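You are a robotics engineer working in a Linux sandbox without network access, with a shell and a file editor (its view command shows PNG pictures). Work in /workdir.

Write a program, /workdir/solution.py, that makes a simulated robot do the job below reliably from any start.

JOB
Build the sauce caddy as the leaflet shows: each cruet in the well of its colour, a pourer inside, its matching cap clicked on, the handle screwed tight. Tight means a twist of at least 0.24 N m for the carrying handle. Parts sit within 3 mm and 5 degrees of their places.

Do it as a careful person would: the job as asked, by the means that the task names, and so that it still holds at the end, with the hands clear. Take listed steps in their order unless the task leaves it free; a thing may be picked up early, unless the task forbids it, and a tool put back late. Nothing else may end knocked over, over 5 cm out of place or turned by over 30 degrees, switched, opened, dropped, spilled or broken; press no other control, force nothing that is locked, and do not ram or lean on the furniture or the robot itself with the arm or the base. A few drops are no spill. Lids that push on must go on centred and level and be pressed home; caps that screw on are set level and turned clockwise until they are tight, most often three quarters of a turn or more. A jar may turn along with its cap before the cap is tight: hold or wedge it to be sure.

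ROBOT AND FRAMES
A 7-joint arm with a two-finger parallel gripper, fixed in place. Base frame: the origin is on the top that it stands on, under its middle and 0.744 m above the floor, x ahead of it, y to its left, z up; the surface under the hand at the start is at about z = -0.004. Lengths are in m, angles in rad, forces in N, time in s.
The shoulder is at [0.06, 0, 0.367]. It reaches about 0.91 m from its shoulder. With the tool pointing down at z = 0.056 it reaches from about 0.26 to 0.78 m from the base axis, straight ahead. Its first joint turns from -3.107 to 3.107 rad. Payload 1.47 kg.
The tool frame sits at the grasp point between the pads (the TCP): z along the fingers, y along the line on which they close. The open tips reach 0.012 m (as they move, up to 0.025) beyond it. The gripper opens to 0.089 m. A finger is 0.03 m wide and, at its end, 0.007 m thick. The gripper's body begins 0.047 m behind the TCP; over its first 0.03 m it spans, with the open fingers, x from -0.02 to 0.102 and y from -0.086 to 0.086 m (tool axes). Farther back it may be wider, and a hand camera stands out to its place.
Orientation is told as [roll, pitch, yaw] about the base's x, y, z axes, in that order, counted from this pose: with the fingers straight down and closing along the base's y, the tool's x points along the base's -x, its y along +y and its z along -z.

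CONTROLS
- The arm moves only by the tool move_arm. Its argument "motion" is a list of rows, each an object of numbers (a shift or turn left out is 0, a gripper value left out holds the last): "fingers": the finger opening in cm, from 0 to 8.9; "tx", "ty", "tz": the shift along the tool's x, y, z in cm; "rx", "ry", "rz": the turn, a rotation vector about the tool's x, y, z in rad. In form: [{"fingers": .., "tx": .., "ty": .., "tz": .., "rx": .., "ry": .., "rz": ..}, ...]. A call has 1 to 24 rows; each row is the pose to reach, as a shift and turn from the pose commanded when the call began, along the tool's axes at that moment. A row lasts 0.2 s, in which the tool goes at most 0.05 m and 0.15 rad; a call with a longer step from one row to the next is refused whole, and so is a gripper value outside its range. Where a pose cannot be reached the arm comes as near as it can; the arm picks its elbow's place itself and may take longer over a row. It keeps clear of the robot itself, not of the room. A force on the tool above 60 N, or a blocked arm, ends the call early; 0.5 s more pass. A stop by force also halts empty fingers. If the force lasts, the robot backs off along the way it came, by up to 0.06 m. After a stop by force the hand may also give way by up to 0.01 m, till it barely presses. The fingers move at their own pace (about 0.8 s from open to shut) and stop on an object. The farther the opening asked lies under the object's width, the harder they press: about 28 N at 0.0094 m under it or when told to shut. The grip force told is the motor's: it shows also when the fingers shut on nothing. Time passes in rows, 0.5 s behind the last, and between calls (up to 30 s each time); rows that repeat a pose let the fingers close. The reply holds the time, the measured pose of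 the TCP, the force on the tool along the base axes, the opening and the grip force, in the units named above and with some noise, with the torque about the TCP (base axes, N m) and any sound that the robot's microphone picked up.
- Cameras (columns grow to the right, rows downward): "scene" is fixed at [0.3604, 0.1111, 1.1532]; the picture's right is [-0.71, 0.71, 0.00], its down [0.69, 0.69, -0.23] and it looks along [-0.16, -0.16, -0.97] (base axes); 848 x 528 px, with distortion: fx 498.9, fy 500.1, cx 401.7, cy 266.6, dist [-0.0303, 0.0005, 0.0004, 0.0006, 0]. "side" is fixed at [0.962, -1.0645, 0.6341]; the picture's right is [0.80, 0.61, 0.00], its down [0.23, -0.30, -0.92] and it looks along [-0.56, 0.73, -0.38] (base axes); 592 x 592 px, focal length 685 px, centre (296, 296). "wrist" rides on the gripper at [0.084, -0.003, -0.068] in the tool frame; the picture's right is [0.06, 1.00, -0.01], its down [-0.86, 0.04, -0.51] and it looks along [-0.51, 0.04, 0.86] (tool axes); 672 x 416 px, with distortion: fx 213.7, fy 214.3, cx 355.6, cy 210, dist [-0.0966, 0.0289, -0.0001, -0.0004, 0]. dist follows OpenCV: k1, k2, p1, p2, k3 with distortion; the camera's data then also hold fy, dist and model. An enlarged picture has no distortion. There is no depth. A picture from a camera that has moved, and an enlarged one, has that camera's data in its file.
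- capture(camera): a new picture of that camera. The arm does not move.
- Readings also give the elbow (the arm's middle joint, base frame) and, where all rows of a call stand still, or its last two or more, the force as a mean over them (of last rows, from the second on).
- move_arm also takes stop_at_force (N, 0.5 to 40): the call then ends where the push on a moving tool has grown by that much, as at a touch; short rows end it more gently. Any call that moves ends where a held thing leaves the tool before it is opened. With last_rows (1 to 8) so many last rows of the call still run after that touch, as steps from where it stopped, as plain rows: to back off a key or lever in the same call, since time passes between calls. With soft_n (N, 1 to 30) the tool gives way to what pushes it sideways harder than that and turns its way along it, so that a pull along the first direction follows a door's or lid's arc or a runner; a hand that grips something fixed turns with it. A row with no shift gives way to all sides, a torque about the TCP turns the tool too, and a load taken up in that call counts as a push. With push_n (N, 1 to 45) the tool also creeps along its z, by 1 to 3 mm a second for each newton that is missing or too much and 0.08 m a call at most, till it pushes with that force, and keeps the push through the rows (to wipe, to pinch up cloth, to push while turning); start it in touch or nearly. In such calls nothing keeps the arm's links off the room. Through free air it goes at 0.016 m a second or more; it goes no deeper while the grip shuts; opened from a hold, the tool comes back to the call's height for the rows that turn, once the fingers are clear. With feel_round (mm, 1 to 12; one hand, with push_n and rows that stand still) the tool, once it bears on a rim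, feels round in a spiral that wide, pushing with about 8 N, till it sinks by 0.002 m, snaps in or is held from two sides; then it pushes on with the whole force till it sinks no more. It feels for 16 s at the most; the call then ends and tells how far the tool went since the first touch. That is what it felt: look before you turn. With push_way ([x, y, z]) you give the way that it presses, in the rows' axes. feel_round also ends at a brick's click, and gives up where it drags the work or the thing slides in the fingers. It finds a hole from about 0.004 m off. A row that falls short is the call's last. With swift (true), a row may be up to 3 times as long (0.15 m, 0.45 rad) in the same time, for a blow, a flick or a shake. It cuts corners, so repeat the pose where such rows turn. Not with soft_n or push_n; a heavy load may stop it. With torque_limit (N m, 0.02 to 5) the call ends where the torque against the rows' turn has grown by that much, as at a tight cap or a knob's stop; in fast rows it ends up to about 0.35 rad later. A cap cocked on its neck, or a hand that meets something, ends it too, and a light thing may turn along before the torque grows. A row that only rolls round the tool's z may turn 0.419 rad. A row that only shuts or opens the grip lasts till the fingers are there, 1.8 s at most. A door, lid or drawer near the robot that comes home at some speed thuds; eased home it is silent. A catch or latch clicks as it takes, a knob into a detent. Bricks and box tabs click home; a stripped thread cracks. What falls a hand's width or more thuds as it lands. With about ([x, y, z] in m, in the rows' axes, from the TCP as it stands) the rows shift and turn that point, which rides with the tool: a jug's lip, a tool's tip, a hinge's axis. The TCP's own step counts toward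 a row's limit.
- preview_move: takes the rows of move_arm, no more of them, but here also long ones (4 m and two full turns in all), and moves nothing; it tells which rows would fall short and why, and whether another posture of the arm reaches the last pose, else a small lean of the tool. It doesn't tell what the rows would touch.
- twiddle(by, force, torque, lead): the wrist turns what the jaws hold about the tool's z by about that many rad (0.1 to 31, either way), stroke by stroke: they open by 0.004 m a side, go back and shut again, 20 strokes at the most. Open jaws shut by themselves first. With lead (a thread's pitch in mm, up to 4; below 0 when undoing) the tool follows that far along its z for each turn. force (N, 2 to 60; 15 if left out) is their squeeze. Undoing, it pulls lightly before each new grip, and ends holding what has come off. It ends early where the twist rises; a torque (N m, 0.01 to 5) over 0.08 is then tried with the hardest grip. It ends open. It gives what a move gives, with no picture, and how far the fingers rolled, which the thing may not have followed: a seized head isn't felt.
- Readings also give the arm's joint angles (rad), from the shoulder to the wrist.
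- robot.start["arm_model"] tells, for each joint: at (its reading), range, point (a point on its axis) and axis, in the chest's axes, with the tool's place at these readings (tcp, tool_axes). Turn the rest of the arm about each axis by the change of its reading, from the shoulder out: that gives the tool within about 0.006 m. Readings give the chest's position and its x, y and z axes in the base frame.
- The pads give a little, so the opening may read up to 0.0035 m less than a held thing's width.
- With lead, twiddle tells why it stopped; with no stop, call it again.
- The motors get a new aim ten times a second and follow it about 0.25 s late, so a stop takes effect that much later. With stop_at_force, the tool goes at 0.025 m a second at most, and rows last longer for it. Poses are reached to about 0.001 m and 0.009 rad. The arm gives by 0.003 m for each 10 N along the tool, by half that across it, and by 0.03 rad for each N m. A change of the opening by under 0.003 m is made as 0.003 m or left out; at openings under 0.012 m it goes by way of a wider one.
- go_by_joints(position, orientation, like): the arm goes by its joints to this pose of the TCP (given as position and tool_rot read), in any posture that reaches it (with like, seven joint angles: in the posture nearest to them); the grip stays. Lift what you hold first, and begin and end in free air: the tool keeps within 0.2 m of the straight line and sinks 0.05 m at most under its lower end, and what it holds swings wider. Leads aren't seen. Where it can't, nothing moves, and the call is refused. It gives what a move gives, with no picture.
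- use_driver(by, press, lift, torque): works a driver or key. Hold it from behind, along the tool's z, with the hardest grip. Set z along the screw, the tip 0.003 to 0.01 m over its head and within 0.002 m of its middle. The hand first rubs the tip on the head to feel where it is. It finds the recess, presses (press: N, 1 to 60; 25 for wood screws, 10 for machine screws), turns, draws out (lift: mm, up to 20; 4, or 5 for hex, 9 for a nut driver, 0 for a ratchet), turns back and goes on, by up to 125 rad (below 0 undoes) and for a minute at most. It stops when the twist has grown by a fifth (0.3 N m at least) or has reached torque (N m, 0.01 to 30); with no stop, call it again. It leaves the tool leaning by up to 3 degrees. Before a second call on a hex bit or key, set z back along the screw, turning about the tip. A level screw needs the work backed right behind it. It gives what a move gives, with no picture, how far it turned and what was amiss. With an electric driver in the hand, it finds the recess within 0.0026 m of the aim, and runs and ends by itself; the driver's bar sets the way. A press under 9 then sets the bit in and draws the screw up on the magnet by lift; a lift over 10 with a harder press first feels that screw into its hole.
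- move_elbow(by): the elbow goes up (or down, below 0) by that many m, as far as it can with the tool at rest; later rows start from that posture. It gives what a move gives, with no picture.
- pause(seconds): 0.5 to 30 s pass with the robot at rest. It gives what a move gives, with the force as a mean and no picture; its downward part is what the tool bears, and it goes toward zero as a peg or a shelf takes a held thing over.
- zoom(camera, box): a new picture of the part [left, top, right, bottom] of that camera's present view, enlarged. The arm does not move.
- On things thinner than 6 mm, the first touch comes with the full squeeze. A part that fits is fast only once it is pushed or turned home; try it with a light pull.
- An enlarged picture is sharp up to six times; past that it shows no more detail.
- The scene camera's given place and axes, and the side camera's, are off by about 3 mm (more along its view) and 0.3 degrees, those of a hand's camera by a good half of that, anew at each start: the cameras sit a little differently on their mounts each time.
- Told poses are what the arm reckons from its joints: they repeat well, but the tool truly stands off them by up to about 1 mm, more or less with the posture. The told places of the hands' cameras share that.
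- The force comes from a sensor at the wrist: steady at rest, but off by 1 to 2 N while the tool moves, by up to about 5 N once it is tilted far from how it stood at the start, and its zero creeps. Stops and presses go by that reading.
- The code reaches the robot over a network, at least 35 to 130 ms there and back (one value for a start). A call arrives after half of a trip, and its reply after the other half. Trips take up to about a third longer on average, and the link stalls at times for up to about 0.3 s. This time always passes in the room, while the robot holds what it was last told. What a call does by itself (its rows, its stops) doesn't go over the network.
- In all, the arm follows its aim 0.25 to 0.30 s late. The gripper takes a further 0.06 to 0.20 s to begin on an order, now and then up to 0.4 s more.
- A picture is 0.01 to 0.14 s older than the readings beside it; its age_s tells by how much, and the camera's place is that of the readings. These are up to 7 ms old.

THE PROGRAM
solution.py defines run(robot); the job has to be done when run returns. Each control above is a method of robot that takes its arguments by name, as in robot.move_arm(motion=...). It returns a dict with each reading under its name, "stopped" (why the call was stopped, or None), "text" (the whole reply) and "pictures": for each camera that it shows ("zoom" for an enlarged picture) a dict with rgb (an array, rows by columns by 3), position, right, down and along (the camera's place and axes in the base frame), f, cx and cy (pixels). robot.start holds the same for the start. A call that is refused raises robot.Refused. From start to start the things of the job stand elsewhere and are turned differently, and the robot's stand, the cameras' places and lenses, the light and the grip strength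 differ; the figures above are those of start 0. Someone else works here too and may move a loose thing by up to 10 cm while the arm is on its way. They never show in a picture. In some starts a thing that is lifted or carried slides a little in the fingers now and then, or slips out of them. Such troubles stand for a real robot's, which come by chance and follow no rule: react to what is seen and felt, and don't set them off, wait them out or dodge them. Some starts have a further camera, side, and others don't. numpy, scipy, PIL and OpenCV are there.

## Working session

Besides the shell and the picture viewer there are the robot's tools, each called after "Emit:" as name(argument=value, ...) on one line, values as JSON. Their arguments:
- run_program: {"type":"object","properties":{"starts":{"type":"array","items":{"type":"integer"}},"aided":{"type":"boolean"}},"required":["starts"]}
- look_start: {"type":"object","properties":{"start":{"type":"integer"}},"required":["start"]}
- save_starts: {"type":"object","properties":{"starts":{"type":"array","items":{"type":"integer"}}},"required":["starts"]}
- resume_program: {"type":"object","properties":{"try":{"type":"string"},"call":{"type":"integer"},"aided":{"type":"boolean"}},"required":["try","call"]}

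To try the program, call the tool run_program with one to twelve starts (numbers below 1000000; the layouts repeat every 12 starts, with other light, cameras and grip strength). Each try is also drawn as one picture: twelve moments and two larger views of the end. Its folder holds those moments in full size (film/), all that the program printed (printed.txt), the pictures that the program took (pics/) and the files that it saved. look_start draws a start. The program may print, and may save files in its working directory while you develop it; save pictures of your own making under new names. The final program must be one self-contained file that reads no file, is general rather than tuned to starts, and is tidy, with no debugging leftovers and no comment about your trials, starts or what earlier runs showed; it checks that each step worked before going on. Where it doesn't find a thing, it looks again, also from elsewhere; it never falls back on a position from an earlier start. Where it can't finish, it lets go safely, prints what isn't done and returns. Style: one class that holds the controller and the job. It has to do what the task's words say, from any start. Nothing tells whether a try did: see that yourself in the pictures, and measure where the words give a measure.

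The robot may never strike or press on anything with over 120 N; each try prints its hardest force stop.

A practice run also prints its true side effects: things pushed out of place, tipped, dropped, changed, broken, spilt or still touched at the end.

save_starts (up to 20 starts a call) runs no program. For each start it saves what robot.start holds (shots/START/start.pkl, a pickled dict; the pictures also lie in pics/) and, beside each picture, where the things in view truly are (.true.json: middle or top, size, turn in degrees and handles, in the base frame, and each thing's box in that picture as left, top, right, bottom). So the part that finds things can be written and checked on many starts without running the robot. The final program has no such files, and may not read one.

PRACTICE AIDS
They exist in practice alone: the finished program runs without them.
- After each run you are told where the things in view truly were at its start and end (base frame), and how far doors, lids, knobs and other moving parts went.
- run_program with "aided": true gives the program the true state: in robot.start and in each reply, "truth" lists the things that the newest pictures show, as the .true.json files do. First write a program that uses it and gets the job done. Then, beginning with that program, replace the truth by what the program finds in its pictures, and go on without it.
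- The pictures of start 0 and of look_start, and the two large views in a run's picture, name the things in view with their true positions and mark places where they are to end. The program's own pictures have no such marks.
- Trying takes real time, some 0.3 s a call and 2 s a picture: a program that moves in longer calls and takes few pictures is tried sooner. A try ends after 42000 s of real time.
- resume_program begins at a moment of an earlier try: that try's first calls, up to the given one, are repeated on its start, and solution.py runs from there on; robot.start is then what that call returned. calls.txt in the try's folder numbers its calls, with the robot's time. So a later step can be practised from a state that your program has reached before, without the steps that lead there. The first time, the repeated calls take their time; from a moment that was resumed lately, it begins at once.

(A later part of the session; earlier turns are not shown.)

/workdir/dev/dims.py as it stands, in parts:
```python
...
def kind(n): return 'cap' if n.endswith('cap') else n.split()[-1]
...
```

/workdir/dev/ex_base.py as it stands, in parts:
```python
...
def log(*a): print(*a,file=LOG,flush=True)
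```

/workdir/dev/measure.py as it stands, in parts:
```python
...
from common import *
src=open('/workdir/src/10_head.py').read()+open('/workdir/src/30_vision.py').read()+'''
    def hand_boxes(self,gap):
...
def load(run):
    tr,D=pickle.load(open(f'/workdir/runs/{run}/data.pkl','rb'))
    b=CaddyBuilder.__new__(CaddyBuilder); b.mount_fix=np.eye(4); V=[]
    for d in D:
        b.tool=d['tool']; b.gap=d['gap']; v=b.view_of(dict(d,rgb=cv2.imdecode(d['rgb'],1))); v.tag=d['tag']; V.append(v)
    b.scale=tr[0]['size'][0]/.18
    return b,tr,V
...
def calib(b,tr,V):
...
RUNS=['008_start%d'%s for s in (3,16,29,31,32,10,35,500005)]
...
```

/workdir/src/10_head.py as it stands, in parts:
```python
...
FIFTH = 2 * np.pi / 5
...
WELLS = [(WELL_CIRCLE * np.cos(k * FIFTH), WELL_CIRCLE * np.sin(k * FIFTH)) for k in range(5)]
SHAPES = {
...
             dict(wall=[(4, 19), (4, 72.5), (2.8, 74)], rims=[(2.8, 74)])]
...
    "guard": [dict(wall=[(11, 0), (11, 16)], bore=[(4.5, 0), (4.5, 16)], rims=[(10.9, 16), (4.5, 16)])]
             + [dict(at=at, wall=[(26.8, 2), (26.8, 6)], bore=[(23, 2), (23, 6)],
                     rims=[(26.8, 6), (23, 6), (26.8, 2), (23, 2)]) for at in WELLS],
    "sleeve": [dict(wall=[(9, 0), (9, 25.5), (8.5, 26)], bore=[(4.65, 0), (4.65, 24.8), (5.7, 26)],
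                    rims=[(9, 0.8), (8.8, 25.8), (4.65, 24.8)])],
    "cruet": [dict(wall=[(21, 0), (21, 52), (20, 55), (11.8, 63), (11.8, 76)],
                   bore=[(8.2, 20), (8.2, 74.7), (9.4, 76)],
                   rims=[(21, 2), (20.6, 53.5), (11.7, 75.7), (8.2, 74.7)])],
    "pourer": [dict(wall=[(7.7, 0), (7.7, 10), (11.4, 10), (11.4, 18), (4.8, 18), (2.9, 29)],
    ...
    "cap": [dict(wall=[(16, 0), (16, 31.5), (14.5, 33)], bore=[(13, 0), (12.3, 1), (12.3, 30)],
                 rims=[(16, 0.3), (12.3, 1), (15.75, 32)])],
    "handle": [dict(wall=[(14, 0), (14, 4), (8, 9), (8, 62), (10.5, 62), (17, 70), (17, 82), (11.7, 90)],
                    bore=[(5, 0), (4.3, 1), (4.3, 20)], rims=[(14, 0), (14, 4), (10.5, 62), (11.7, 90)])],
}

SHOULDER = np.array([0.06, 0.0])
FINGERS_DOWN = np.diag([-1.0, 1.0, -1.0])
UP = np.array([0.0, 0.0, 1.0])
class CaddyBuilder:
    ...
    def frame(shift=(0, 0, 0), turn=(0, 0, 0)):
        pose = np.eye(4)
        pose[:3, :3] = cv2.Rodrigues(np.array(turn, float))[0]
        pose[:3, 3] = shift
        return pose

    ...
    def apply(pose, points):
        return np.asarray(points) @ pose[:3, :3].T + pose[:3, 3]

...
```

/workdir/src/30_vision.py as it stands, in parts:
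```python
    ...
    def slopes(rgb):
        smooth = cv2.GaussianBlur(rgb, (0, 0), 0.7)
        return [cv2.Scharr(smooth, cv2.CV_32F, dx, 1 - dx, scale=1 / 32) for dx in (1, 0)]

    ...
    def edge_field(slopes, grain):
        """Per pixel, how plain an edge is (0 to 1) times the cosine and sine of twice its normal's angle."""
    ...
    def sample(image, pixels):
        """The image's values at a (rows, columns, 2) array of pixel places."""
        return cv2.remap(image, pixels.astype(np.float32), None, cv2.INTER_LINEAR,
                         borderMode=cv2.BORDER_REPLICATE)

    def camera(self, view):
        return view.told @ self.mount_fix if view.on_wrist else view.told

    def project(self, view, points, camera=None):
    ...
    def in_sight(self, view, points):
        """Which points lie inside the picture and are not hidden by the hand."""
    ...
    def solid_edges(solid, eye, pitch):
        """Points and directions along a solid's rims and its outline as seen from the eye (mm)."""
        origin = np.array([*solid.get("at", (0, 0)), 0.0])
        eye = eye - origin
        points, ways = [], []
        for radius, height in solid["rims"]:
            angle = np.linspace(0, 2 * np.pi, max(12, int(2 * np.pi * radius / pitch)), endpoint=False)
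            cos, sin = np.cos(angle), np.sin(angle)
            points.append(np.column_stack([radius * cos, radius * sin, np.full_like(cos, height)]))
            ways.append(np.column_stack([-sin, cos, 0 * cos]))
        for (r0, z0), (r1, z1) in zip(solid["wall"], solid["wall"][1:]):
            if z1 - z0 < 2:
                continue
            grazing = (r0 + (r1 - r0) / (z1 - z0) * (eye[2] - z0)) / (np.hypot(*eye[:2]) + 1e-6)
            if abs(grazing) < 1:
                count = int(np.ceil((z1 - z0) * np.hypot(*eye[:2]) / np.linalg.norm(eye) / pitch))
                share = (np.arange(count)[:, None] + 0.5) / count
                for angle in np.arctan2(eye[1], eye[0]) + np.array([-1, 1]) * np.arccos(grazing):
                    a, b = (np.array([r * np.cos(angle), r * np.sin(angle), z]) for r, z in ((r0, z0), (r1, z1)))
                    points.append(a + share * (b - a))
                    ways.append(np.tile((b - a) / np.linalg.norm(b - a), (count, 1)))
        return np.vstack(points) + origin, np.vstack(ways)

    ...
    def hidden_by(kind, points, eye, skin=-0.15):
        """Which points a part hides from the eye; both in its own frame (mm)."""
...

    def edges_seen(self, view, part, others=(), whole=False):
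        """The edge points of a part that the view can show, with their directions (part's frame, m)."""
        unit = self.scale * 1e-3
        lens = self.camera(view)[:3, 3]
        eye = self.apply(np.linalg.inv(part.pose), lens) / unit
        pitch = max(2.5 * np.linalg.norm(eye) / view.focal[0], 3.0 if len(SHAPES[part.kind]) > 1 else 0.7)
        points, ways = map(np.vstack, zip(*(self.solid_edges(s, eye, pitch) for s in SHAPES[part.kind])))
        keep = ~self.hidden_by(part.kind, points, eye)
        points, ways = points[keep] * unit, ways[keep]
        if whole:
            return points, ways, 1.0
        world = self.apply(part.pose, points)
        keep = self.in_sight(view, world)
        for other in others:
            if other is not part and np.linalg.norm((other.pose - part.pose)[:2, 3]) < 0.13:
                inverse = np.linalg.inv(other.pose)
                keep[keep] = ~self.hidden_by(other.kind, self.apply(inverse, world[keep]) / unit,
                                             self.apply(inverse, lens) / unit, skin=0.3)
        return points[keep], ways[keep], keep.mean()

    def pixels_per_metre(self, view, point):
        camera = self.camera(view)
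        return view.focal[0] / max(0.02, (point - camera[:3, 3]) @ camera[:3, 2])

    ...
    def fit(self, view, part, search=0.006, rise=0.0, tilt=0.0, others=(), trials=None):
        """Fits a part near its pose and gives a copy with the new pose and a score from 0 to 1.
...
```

View /tmp/a.png

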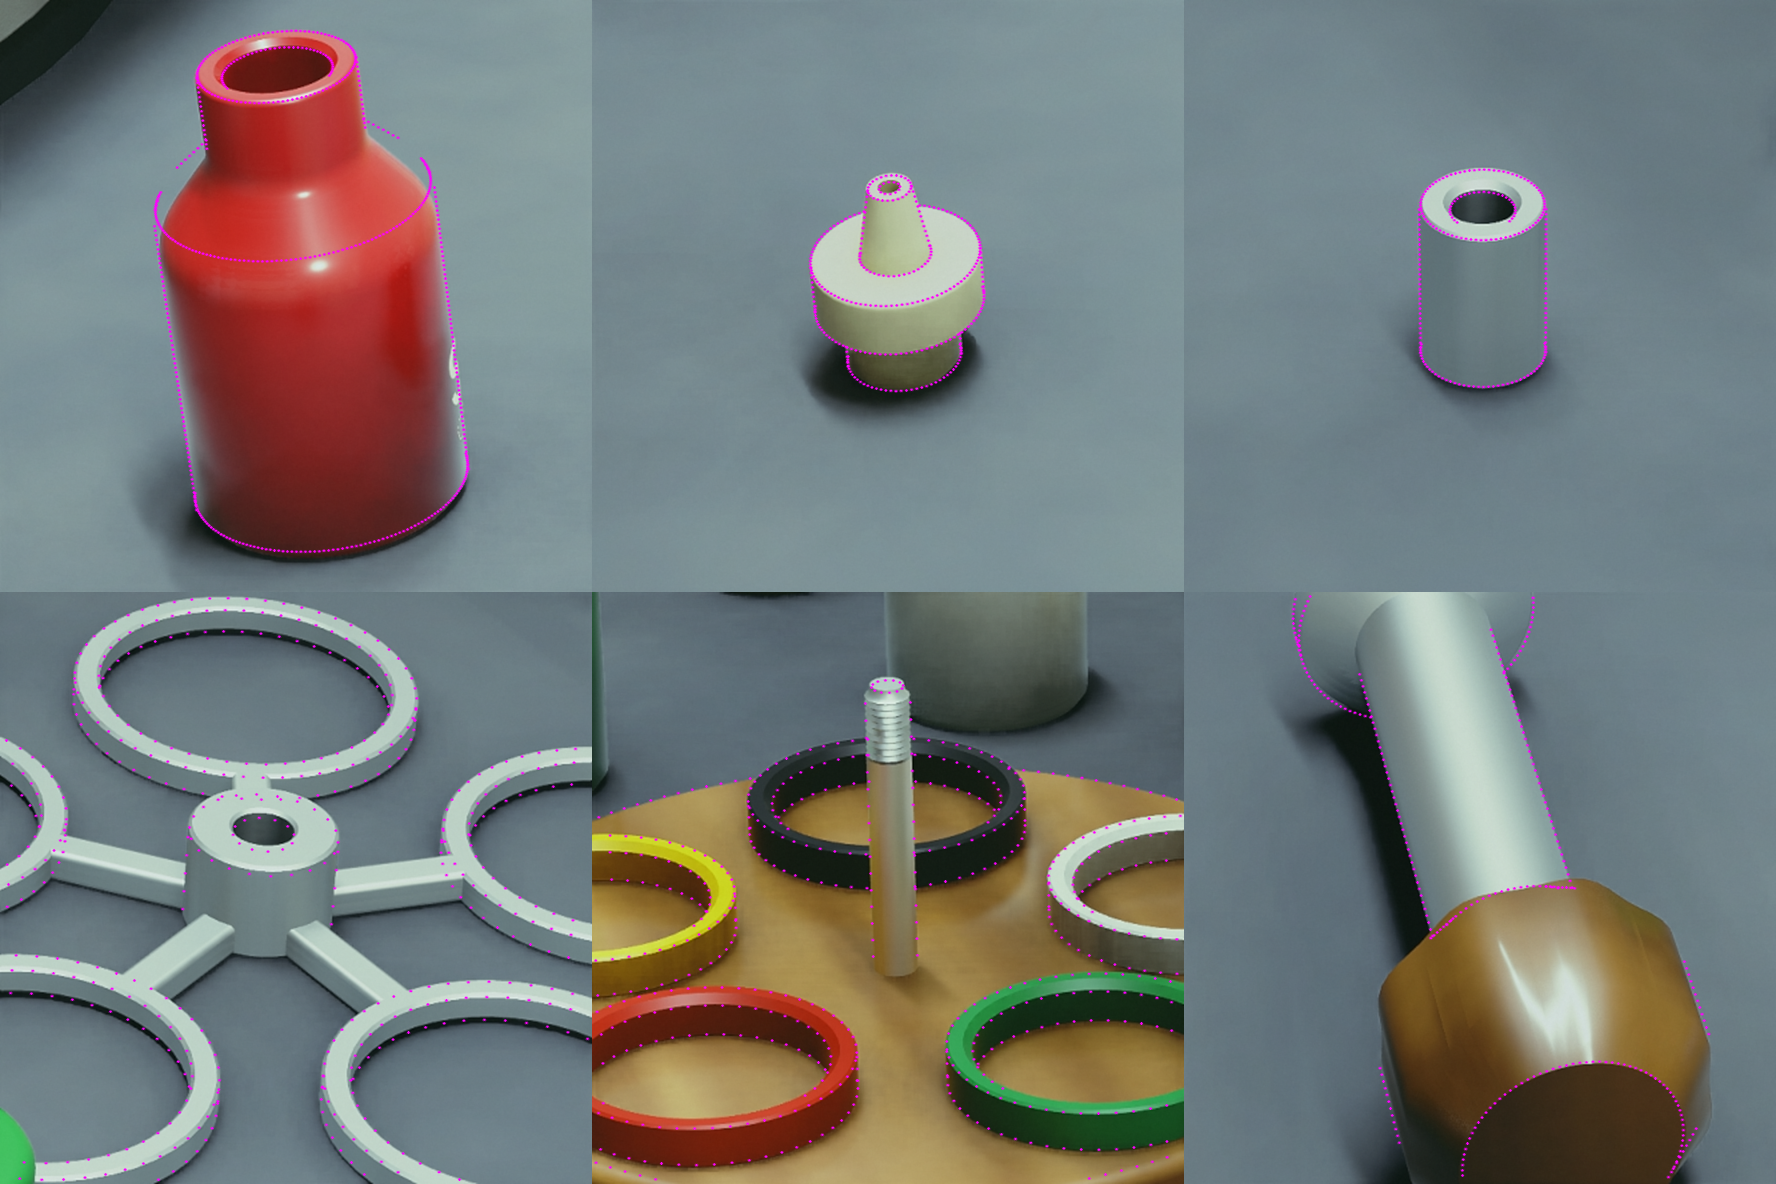

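```bash
cd /workdir; python3 - <<'E'
s=open('src/10_head.py').read()
s=s.replace('''wall=[(26.8, 2), (26.8, 6)], bore=[(23, 2), (23, 6)],
                     rims=[(26.8, 6), (23, 6), (26.8, 2), (23, 2)])''','''wall=[(26.8, 0), (26.8, 5.1)], bore=[(23, 0), (23, 5.1)],
                     rims=[(26.8, 5.1), (23, 5.1)])''')
s=s.replace('(21, 0), (21, 52), (20, 55), (11.8, 63), (11.8, 76)','(20, 0), (21, 1.5), (21, 46.5), (19.9, 50), (11.8, 60), (11.8, 76)').replace('rims=[(21, 2), (20.6, 53.5), (11.7','rims=[(20.9, 1.4), (11.7')
s=s.replace('(10.5, 62), (17, 70), (17, 82), (11.7, 90)','(10, 62), (16.8, 70), (16.8, 82), (11.7, 90)').replace('(10.5, 62), (11.7, 90)]','(10, 62), (11.7, 90)]').replace('(15.75, 32)','(15.8, 31.7)')
s=s.replace('''
SHOULDER =''','''# The ways a part can rest on the table: its axis' tilt in degrees, and the height (mm) of its plainest edges.
RESTS = {
    "base": [(0, 25)],
    "guard": [(0, 5)],
    "sleeve": [(0, 25.5), (90, 9)],
    "cruet": [(0, 75.3), (90, 21)],
    "pourer": [(0, 18), (68, 10), (90, 11), (128, 8)],
    "cap": [(0, 32), (90, 16), (180, 32.5)],
    "handle": [(87.5, 15), (0, 90), (180, 90)],
}
# Paint against the table beside it: redness, yellowness and lightness, as logarithms of ratios.
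PAINTS = {"green": (-0.7, 0.2, -0.3), "red": (1.0, 0.6, -0.3), "yellow": (0.2, 1.1, 0.0),
          "black": (0.0, 0.0, -1.0), "white": (0.05, 0.1, 0.2)}

SHOULDER =''')
open('src/10_head.py','w').write(s)
s=open('src/30_vision.py').read()
a=s.index('        points, ways = [], []\n        for radius'); c=s.index('        for (r0, z0), (r1, z1) in zip')
s=s[:a]+'''        points, ways = [], []
        profile = np.array([(0, solid["wall"][0][1]), *solid["wall"], (0, solid["wall"][-1][1])])
        bends = [(*profile[k], np.diff(profile[k - 1:k + 2], axis=0)) for k in range(1, len(profile) - 1)
                 if np.linalg.norm(profile[k] - solid["rims"], axis=1).min() > 5.5 and profile[k, 1] > 20]
        for radius, height, faces in [(*rim, None) for rim in solid["rims"]] + bends:
            angle = np.linspace(0, 2 * np.pi, max(12, int(2 * np.pi * radius / pitch)), endpoint=False)
            if faces is not None:
                outward = eye[0] * np.cos(angle) + eye[1] * np.sin(angle) - radius
                below, above = (dz * outward - dr * (eye[2] - height) for dr, dz in faces)
                angle = angle[below * above < 0]
            cos, sin = np.cos(angle), np.sin(angle)
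            points.append(np.column_stack([radius * cos, radius * sin, np.full_like(cos, height)]))
            ways.append(np.column_stack([-sin, cos, 0 * cos]))
'''+s[c:]
s=s.replace('others=(), whole=False','others=()').replace('''        if whole:
            return points, ways, 1.0
''','')
s+='''    # ------------------------------------------------------------------ finding parts

    def resting(self, kind, place, yaw=0.0, tilt=0.0):
        """The pose of a part that rests on the table with the middle of its axis over a place."""
        wall = np.vstack([solid["wall"] for solid in SHAPES[kind]]) * self.scale * 1e-3
        pose = self.frame(turn=yaw * UP) @ self.frame(turn=(0, tilt, 0))
        pose[:2, 3] = place[:2] - pose[:2, 2] * wall[:, 1].max() / 2
        pose[2, 3] = self.table + (wall[:, 0] * np.sin(tilt) - wall[:, 1] * np.cos(tilt)).max()
        return pose

    def length(self, kind):
        return max(solid["wall"][-1][1] for solid in SHAPES[kind]) * self.scale * 1e-3

    def middle(self, part):
        return self.apply(part.pose, UP * self.length(part.kind) / 2)

    def likely_poses(self, view, kind, rest, around, radius, count):
        """The best places for a resting part, by matching its edges in the picture laid flat."""
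        tilt, level = np.radians(rest[0]), self.table + rest[1] * self.scale * 1e-3
        lens, unit = self.camera(view)[:3, 3], self.scale * 1e-3
        ticks = np.linspace(-radius, radius, 60)
        area = np.column_stack([np.reshape(np.meshgrid(ticks, ticks), (2, -1)).T + around[:2], np.full(3600, level)])
        area = area[self.in_sight(view, area)]
        if len(area) < 9:
            return []
        centre = area.mean(0)
        cell = np.clip(1 / self.pixels_per_metre(view, centre), 0.001, 0.002)
        xs, ys = (np.arange(area[:, k].min() - 0.05, area[:, k].max() + 0.05, cell) for k in (0, 1))
        pixels = self.project(view, np.dstack([*np.meshgrid(xs, ys), np.full((len(ys), len(xs)), level)]))
        field = self.edge_field(self.slopes(self.sample(view.rgb, pixels)), view.grain)
        field *= ((pixels > 1) & (pixels < view.size - 2)).all(-1, keepdims=True)
        lying = 0 < rest[0] < 180
        field = cv2.GaussianBlur(field, (0, 0), 1.2 if lying or len(SHAPES[kind]) > 1 else 0.6)
        yaws = (np.arange(0, 2 * np.pi, 0.1) if lying else
                np.arange(0, FIFTH, 0.04) if len(SHAPES[kind]) > 1 else np.zeros(1))
        best, best_yaw = np.zeros((2, *field.shape[:2]))
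        for yaw in yaws:
            pose = self.resting(kind, centre, yaw, tilt)
            eye = self.apply(np.linalg.inv(pose), lens) / unit
            points, ways = map(np.vstack, zip(*(self.solid_edges(s, eye, 1.0) for s in SHAPES[kind])))
            points, ways = self.apply(pose, points * unit), ways @ pose[:3, :3].T
            keep = abs(points[:, 2] - level) < (0.7 * rest[1] if lying else 2) * unit
            a, b = (lens[:2] + (p - lens)[:, :2] * (level - lens[2]) / (p[:, 2:] - lens[2])
                    for p in (points[keep], points[keep] + 1e-4 * ways[keep]))
            twice = 2 * np.arctan2(*(b - a).T[::-1])
            cells = np.round((a - centre[:2]) / cell).astype(int)
            half = abs(cells).max()
            response = 0
            for channel, wave in enumerate((-np.cos(twice), -np.sin(twice))):
                kernel = np.zeros((2 * half + 1, 2 * half + 1), np.float32)
                np.add.at(kernel, (cells[:, 1] + half, cells[:, 0] + half), wave / len(wave))
                response = response + cv2.filter2D(field[..., channel], -1, kernel, borderType=cv2.BORDER_CONSTANT)
            best_yaw[response > best] = yaw
            best = np.maximum(best, response)
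        best *= np.hypot(*np.meshgrid(xs - around[0], ys - around[1])) < radius
        rows, columns = np.nonzero((best == ndimage.maximum_filter(best, int(0.016 / cell))) & (best > 0.03))
        return [self.resting(kind, np.array([xs[columns[k]], ys[rows[k]]]), best_yaw[rows[k], columns[k]], tilt)
                for k in np.argsort(-best[rows, columns])[:count]]

    def paint(self, view, part, well=None):
        """A part's colour (or that of a well's ring) against the table, as in PAINTS."""
        unit = self.scale * 1e-3
        circles = ([(24.8, 26), (26.3, 23), (21.8, 22)] if part.kind == "base" else
                   [(21, 40), (21, 25), (17, 53.6), (14, 57.3)] if part.kind == "cruet" else
                   [(16, 12), (16, 20), (16, 27), (14, 33), (14.5, 0)])
        angle = np.linspace(0, 2 * np.pi, 36, endpoint=False)
        x, y = (0, 0) if well is None else WELLS[well]
        points = np.vstack([np.column_stack([x + r * np.cos(angle), y + r * np.sin(angle), z + 0 * angle])
                            for r, z in circles])
        eye = self.apply(np.linalg.inv(part.pose), self.camera(view)[:3, 3]) / unit
        world = self.apply(part.pose, points * unit)
        keep = ~self.hidden_by(part.kind, points, eye) & self.in_sight(view, world)
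        if keep.sum() < 10:
            return np.full(3, np.nan)
        own = np.median(self.sample(view.rgb, self.project(view, world[keep])[None])[0], axis=0)
        distance = (100 if part.kind == "base" else 45) * unit
        beside = np.column_stack([distance * np.cos(angle), distance * np.sin(angle), 0 * angle])
        beside = self.project(view, beside + [*self.middle(part)[:2], self.table])
        red, green, blue = np.log((own + 20) / (np.median(self.sample(view.rgb, beside[None])[0], axis=0) + 20))
        return np.array([red - green, (red + green) / 2 - blue, (red + green + blue) / 3])

    def sightings(self, views, kind, rests, around, radius, count, others=()):
        """Where the views show a part of a kind, best first, each rated by all views that have it in sight."""
        seeds = [self.fit(view, SimpleNamespace(kind=kind, pose=pose), 0.002, others=others)
                 for view in views for rest in rests
                 for pose in self.likely_poses(view, kind, rest, around, radius, count)]
        found = []
        for seed in sorted(seeds, key=lambda seed: -seed.score * seed.shown ** 0.5):
            if seed.score < 0.4 or seed.shown < 0.4 or any(
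                    np.linalg.norm(self.middle(seed) - self.middle(other)) < 0.008 for other in found):
                continue
            fits = [self.fit(view, seed, 0.0025, others=others) for view in views
                    if self.in_sight(view, self.middle(seed)[None])[0]]
            fits = sorted((fit for fit in fits if fit.shown > 0.6), key=lambda fit: -fit.score)[:3] or [seed]
            seed.score = np.average([0.4] + [fit.score for fit in fits], weights=[0.3] + [fit.shown for fit in fits])
            seed.fits = fits
            found.append(seed)
        return sorted(found, key=lambda part: -part.score)

'''
open('src/30_vision.py','w').write(s)
E
cat > dev/det.py <<'E'
import sys,time; sys.path.insert(0,'/workdir/dev')
from dims import *
for run in RUNS[int(sys.argv[1])::2]:
    b,tr,V=load(run); base=calib(b,tr,V); b.table=base.pose[2,3]; t0=time.time(); out=run[9:]+'\n'
    for k,n in (('guard',1),('handle',1),('sleeve',1),('cruet',5),('cap',5),('pourer',5)):
        F=b.sightings(V[:12],k,RESTS[k][:1],base.pose[:3,3],.65,n+2)
        T=[t for t in tr if kind(t['name'])==k]
        def lab(f):
            t=min(tr,key=lambda t:np.linalg.norm(b.middle(f)[:2]-t['centre'][:2])); d=np.linalg.norm(b.middle(f)[:2]-t['centre'][:2])
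            return '%.2f/%d'%(f.score,len(f.fits))+('' if d<.004 and kind(t['name'])==k else '['+kind(t['name'])[:3]+']' if d<.03 else '?')
        out+='  '+k+' '+' '.join(lab(f) for f in F[:n+2])
        if k in('cap','cruet') and run in RUNS[:4]: out+='\n     '+' '.join(str(np.round(p,1)) for p in sorted((np.nanmedian([b.paint(g.match.view,g) for g in f.fits],0) for f in F[:5]),key=lambda p:p[0]))
        if n>1 or k=='sleeve': out+='\n'
    if run in RUNS[:4]: out+='  wells '+' '.join(str(np.round(np.nanmedian([b.paint(g.match.view,g,w) for g in base.F],0),1)) for w in range(5))
    print(out,round(time.time()-t0))
E
export OMP_NUM_THREADS=1 OPENBLAS_NUM_THREADS=1; python3 dev/det.py 0 > /tmp/o0 & python3 dev/det.py 1 > /tmp/o1; wait; cat /tmp/o0 /tmp/o1
```

```text
3
  guard 0.87/2[gua] 0.50/3[bas] 0.49/3[bas]  handle 0.55/3  sleeve 0.80/3 0.44/1? 0.42/3?
  cruet 0.76/3 0.76/3 0.75/3 0.74/3 0.67/3
     [-0.5  0.3 -0.5] [ 0.   0.1 -1. ] [0.  0.  0.3] [ 0.2  1.4 -0.3] [ 1.   0.8 -0.7]
  cap 0.90/3? 0.88/3? 0.84/3? 0.82/3 0.70/3 0.38/3[cru] 0.37/2?
     [-0.2  0.1 -0.6] [ 0.   0.  -0.9] [0.  0.1 0. ] [ 0.1  0.4 -0.3] [ 0.6  0.6 -0.6]
  pourer 0.77/3 0.72/3 0.69/3 0.68/3 0.65/3 0.40/2[gua] 0.37/3[cru]
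  wells [-0.3  0.1 -0.3] [ 0.  -0.1  0.3] [ 0.   0.  -0.8] [ 0.1  0.8 -0.2] [ 0.5  0.4 -0.4] 52
29
  guard 0.84/2[gua] 0.54/3[bas] 0.46/3[bas]  handle 0.53/3  sleeve 0.78/3 0.44/3[pou] 0.43/2?
  cruet 0.65/3 0.65/3 0.63/3 0.52/2 0.50/1
     [-0.5  0.3 -0.5] [ 0.   0.1 -0.9] [0.1 0.1 0.3] [ 0.2  1.  -0.1] [ 0.9  0.6 -0.5]
  cap 0.84/3? 0.82/3? 0.82/3? 0.79/3 0.74/3 0.48/3[han] 0.42/2[cru]
     [-0.1  0.  -0.4] [ 0.  -0.  -0.7] [0.1 0.1 0.2] [ 0.2  0.5 -0.3] [ 0.5  0.2 -0.5]
  pourer 0.67/3 0.58/3 0.55/3 0.52/3 0.50/2 0.37/3? 0.34/3[cru]
  wells [-0.3  0.2 -0.1] [0.1 0.  0.4] [ 0.1  0.  -0.5] [ 0.2  0.7 -0. ] [ 0.6  0.2 -0.1] 53
32
  guard 0.88/3[gua] 0.56/3[bas] 0.52/3[bas]  handle 0.53/3 0.38/2? 0.27/2?  sleeve 0.68/3 0.48/2[pou] 0.43/3[pou]
  cruet 0.72/3 0.71/3 0.71/3 0.61/3 0.58/3
  cap 0.87/3? 0.86/3? 0.83/2? 0.80/3 0.78/3 0.42/1? 0.40/1?
  pourer 0.65/3 0.60/3 0.56/3 0.52/2 0.50/2 0.39/3[gua] 0.37/3[cru]
 54
35
  guard 0.86/2[gua] 0.56/3[bas] 0.52/3[bas]  handle 0.53/2 0.25/2?  sleeve 0.76/3 0.49/1? 0.45/3[pou]
  cruet 0.73/3 0.70/3 0.68/3 0.64/3 0.57/2
  cap 0.87/3? 0.84/3 0.84/3? 0.84/2? 0.77/3 0.48/1? 0.37/3[cru]
  pourer 0.69/3 0.65/3 0.63/3 0.63/3 0.60/3 0.39/3[gua] 0.33/3?
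 55
16
  guard 0.87/3[gua] 0.50/3[bas] 0.49/3[bas]  handle 0.58/1  sleeve 0.69/3 0.44/3[pou] 0.42/3?
  cruet 0.72/3 0.71/3 0.68/3 0.66/1 0.63/3
     [-0.6  0.2 -0.4] [-0.   0.1 -0.8] [0.  0.1 0.4] [ 0.1  1.3 -0.1] [ 0.9  0.8 -0.6]
  cap 0.86/3? 0.82/3 0.80/3? 0.79/3 0.78/3? 0.42/1? 0.33/3[cru]
     [-0.4  0.1 -0.8] [-0.   0.  -0.8] [0.  0.1 0.2] [ 0.2  0.9 -0.4] [ 0.3  0.3 -0.4]
  pourer 0.75/3 0.71/3 0.69/2 0.66/3 0.66/3 0.36/3[cru] 0.34/3?
  wells [-0.4  0.1 -0.2] [ 0.  -0.1  0.5] [-0.  -0.  -0.5] [ 0.1  0.9 -0. ] [ 0.5  0.4 -0.2] 51
31
  guard 0.84/3[gua] 0.56/3[bas] 0.50/3[bas]  handle 0.55/3  sleeve 0.79/3 0.45/3[pou] 0.44/3[pou]
  cruet 0.69/3 0.69/3 0.68/3 0.63/3
     [-0.6  0.2 -0.5] [ 0.   0.1 -0.9] [0.1 0.  0.2] [ 0.9  0.8 -0.6]
  cap 0.85/3? 0.81/3? 0.81/3? 0.80/3 0.69/2 0.45/3? 0.42/1?
     [-0.2  0.1 -0.5] [ 0.  -0.  -0.6] [ 0.   0.1 -0.1] [ 0.2  0.9 -0.2] [ 0.5  0.3 -0.5]
  pourer 0.68/3 0.66/3 0.66/3 0.64/3 0.60/3 0.45/2? 0.36/3[cru]
  wells [-0.4  0.2 -0.3] [0.  0.  0.2] [ 0.   0.  -0.5] [ 0.1  1.  -0.3] [ 0.6  0.4 -0.3] 53
10
  guard 0.85/3[gua] 0.53/3[bas] 0.47/3[bas]  handle 0.55/3  sleeve 0.64/3 0.39/3[cru] 0.38/3[pou]
  cruet 0.73/3 0.65/3 0.60/3 0.57/3
  cap 0.85/3? 0.82/3? 0.73/3 0.72/2? 0.70/2 0.42/3[han] 0.40/3[cru]
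  pourer 0.68/3 0.68/3 0.67/3 0.64/3 0.57/2 0.43/2[cru] 0.24/3[cru]
 51
500005
  guard 0.88/3[gua] 0.49/3[bas] 0.43/3[bas]  handle 0.50/2  sleeve 0.77/3 0.45/1? 0.43/2[pou]
  cruet 0.73/3 0.71/3 0.69/3 0.63/3
  cap 0.81/3 0.80/3? 0.77/2? 0.73/3 0.73/2? 0.49/1? 0.43/1?
  pourer 0.80/3 0.71/2 0.67/3 0.66/2 0.61/2 0.35/3? 0.34/3[cru]
 55
```

```bash
cd /workdir && ls -la . src dev && cat src/10_head.py
```

```text
.:
total 44
drwxr-xr-x  8 agent agent 4096 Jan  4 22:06 .
drwxr-xr-x 22 root  root  4096 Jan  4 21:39 ..
drwxr-xr-x  2 agent agent 4096 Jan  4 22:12 dev
drwxr-xr-x  2 agent agent 4096 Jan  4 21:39 pics
drwxr-xr-x 18 agent agent 4096 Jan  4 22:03 runs
drwxr-xr-x 50 agent agent 4096 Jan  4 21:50 shots
-rw-r--r--  1 agent agent 6227 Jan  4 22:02 solution.py
drwxr-xr-x  2 agent agent 4096 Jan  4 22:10 src
drwxr-xr-x  3 agent agent 4096 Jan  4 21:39 start0

dev:
total 40
drwxr-xr-x 2 agent agent 4096 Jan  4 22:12 .
drwxr-xr-x 8 agent agent 4096 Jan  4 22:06 ..
-rw-r--r-- 1 agent agent 1328 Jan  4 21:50 common.py
-rw-r--r-- 1 agent agent 1196 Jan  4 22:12 det.py
-rw-r--r-- 1 agent agent 1568 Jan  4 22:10 dims.py
-rw-r--r-- 1 agent agent 2346 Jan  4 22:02 ex2.py
-rw-r--r-- 1 agent agent 2190 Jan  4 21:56 ex_base.py
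-rw-r--r-- 1 agent agent 3389 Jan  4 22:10 measure.py
-rw-r--r-- 1 agent agent  728 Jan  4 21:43 mont.py
-rw-r--r-- 1 agent agent 1590 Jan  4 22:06 sweep.py

src:
total 36
drwxr-xr-x 2 agent agent  4096 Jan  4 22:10 .
drwxr-xr-x 8 agent agent  4096 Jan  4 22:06 ..
-rw-r--r-- 1 agent agent  3783 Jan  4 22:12 10_head.py
-rw-r--r-- 1 agent agent 20838 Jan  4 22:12 30_vision.py
"""Builds the sauce caddy: sleeve, cruets, guard, handle, pourers and caps, in the leaflet's order.

Every part is a set of turned solids whose edges are fitted to enlarged pictures of the wrist
camera. Poses are 4 x 4 matrices in the base frame; a part's origin is the middle of its foot.
"""
import re
from types import SimpleNamespace

import cv2
import numpy as np
from scipy import ndimage
from scipy.optimize import linear_sum_assignment
from scipy.spatial.transform import Rotation

COLOURS = ("green", "red", "yellow", "black", "white")
FIFTH = 2 * np.pi / 5

# The kit's proportions in mm; its true size is measured. A solid has an outer wall and a bore,
# both as (radius, height) from the foot up, and the circles that show as edges (rims).
WELL_CIRCLE = 58.0
WELLS = [(WELL_CIRCLE * np.cos(k * FIFTH), WELL_CIRCLE * np.sin(k * FIFTH)) for k in range(5)]
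SHAPES = {
    "base": [dict(wall=[(88.5, 0), (88.5, 17), (87.4, 19)], rims=[(87.8, 18.6)]),
             dict(wall=[(4, 19), (4, 72.5), (2.8, 74)], rims=[(2.8, 74)])]
            + [dict(at=at, wall=[(26.3, 19), (26.3, 26)], bore=[(21.8, 19), (21.8, 24.7), (23.2, 26)],
                    rims=[(26.3, 19), (26.3, 26), (21.8, 19), (21.8, 24.7)]) for at in WELLS],
    "guard": [dict(wall=[(11, 0), (11, 16)], bore=[(4.5, 0), (4.5, 16)], rims=[(10.9, 16), (4.5, 16)])]
             + [dict(at=at, wall=[(26.8, 0), (26.8, 5.1)], bore=[(23, 0), (23, 5.1)],
                     rims=[(26.8, 5.1), (23, 5.1)]) for at in WELLS],
    "sleeve": [dict(wall=[(9, 0), (9, 25.5), (8.5, 26)], bore=[(4.65, 0), (4.65, 24.8), (5.7, 26)],
                    rims=[(9, 0.8), (8.8, 25.8), (4.65, 24.8)])],
    "cruet": [dict(wall=[(20, 0), (21, 1.5), (21, 46.5), (19.9, 50), (11.8, 60), (11.8, 76)],
                   bore=[(8.2, 20), (8.2, 74.7), (9.4, 76)],
                   rims=[(20.9, 1.4), (11.7, 75.7), (8.2, 74.7)])],
    "pourer": [dict(wall=[(7.7, 0), (7.7, 10), (11.4, 10), (11.4, 18), (4.8, 18), (2.9, 29)],
                    rims=[(7.7, 1), (11.4, 10), (11.4, 18), (4.8, 18), (2.9, 29), (1.4, 29)])],
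    "cap": [dict(wall=[(16, 0), (16, 31.5), (14.5, 33)], bore=[(13, 0), (12.3, 1), (12.3, 30)],
                 rims=[(16, 0.3), (12.3, 1), (15.8, 31.7)])],
    "handle": [dict(wall=[(14, 0), (14, 4), (8, 9), (8, 62), (10, 62), (16.8, 70), (16.8, 82), (11.7, 90)],
                    bore=[(5, 0), (4.3, 1), (4.3, 20)], rims=[(14, 0), (14, 4), (10, 62), (11.7, 90)])],
}
# The ways a part can rest on the table: its axis' tilt in degrees, and the height (mm) of its plainest edges.
RESTS = {
    "base": [(0, 25)],
    "guard": [(0, 5)],
    "sleeve": [(0, 25.5), (90, 9)],
    "cruet": [(0, 75.3), (90, 21)],
    "pourer": [(0, 18), (68, 10), (90, 11), (128, 8)],
    "cap": [(0, 32), (90, 16), (180, 32.5)],
    "handle": [(87.5, 15), (0, 90), (180, 90)],
}
# Paint against the table beside it: redness, yellowness and lightness, as logarithms of ratios.
PAINTS = {"green": (-0.7, 0.2, -0.3), "red": (1.0, 0.6, -0.3), "yellow": (0.2, 1.1, 0.0),
          "black": (0.0, 0.0, -1.0), "white": (0.05, 0.1, 0.2)}

SHOULDER = np.array([0.06, 0.0])
FINGERS_DOWN = np.diag([-1.0, 1.0, -1.0])
UP = np.array([0.0, 0.0, 1.0])


class CaddyBuilder:
    """The arm's controller, its eyes and the job."""

    # ------------------------------------------------------------------ geometry

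    @staticmethod
    def frame(shift=(0, 0, 0), turn=(0, 0, 0)):
        pose = np.eye(4)
        pose[:3, :3] = cv2.Rodrigues(np.array(turn, float))[0]
        pose[:3, 3] = shift
        return pose

    @staticmethod
    def apply(pose, points):
        return np.asarray(points) @ pose[:3, :3].T + pose[:3, 3]

    @staticmethod
    def wrap(angle, period=2 * np.pi):
        return (angle + period / 2) % period - period / 2
```

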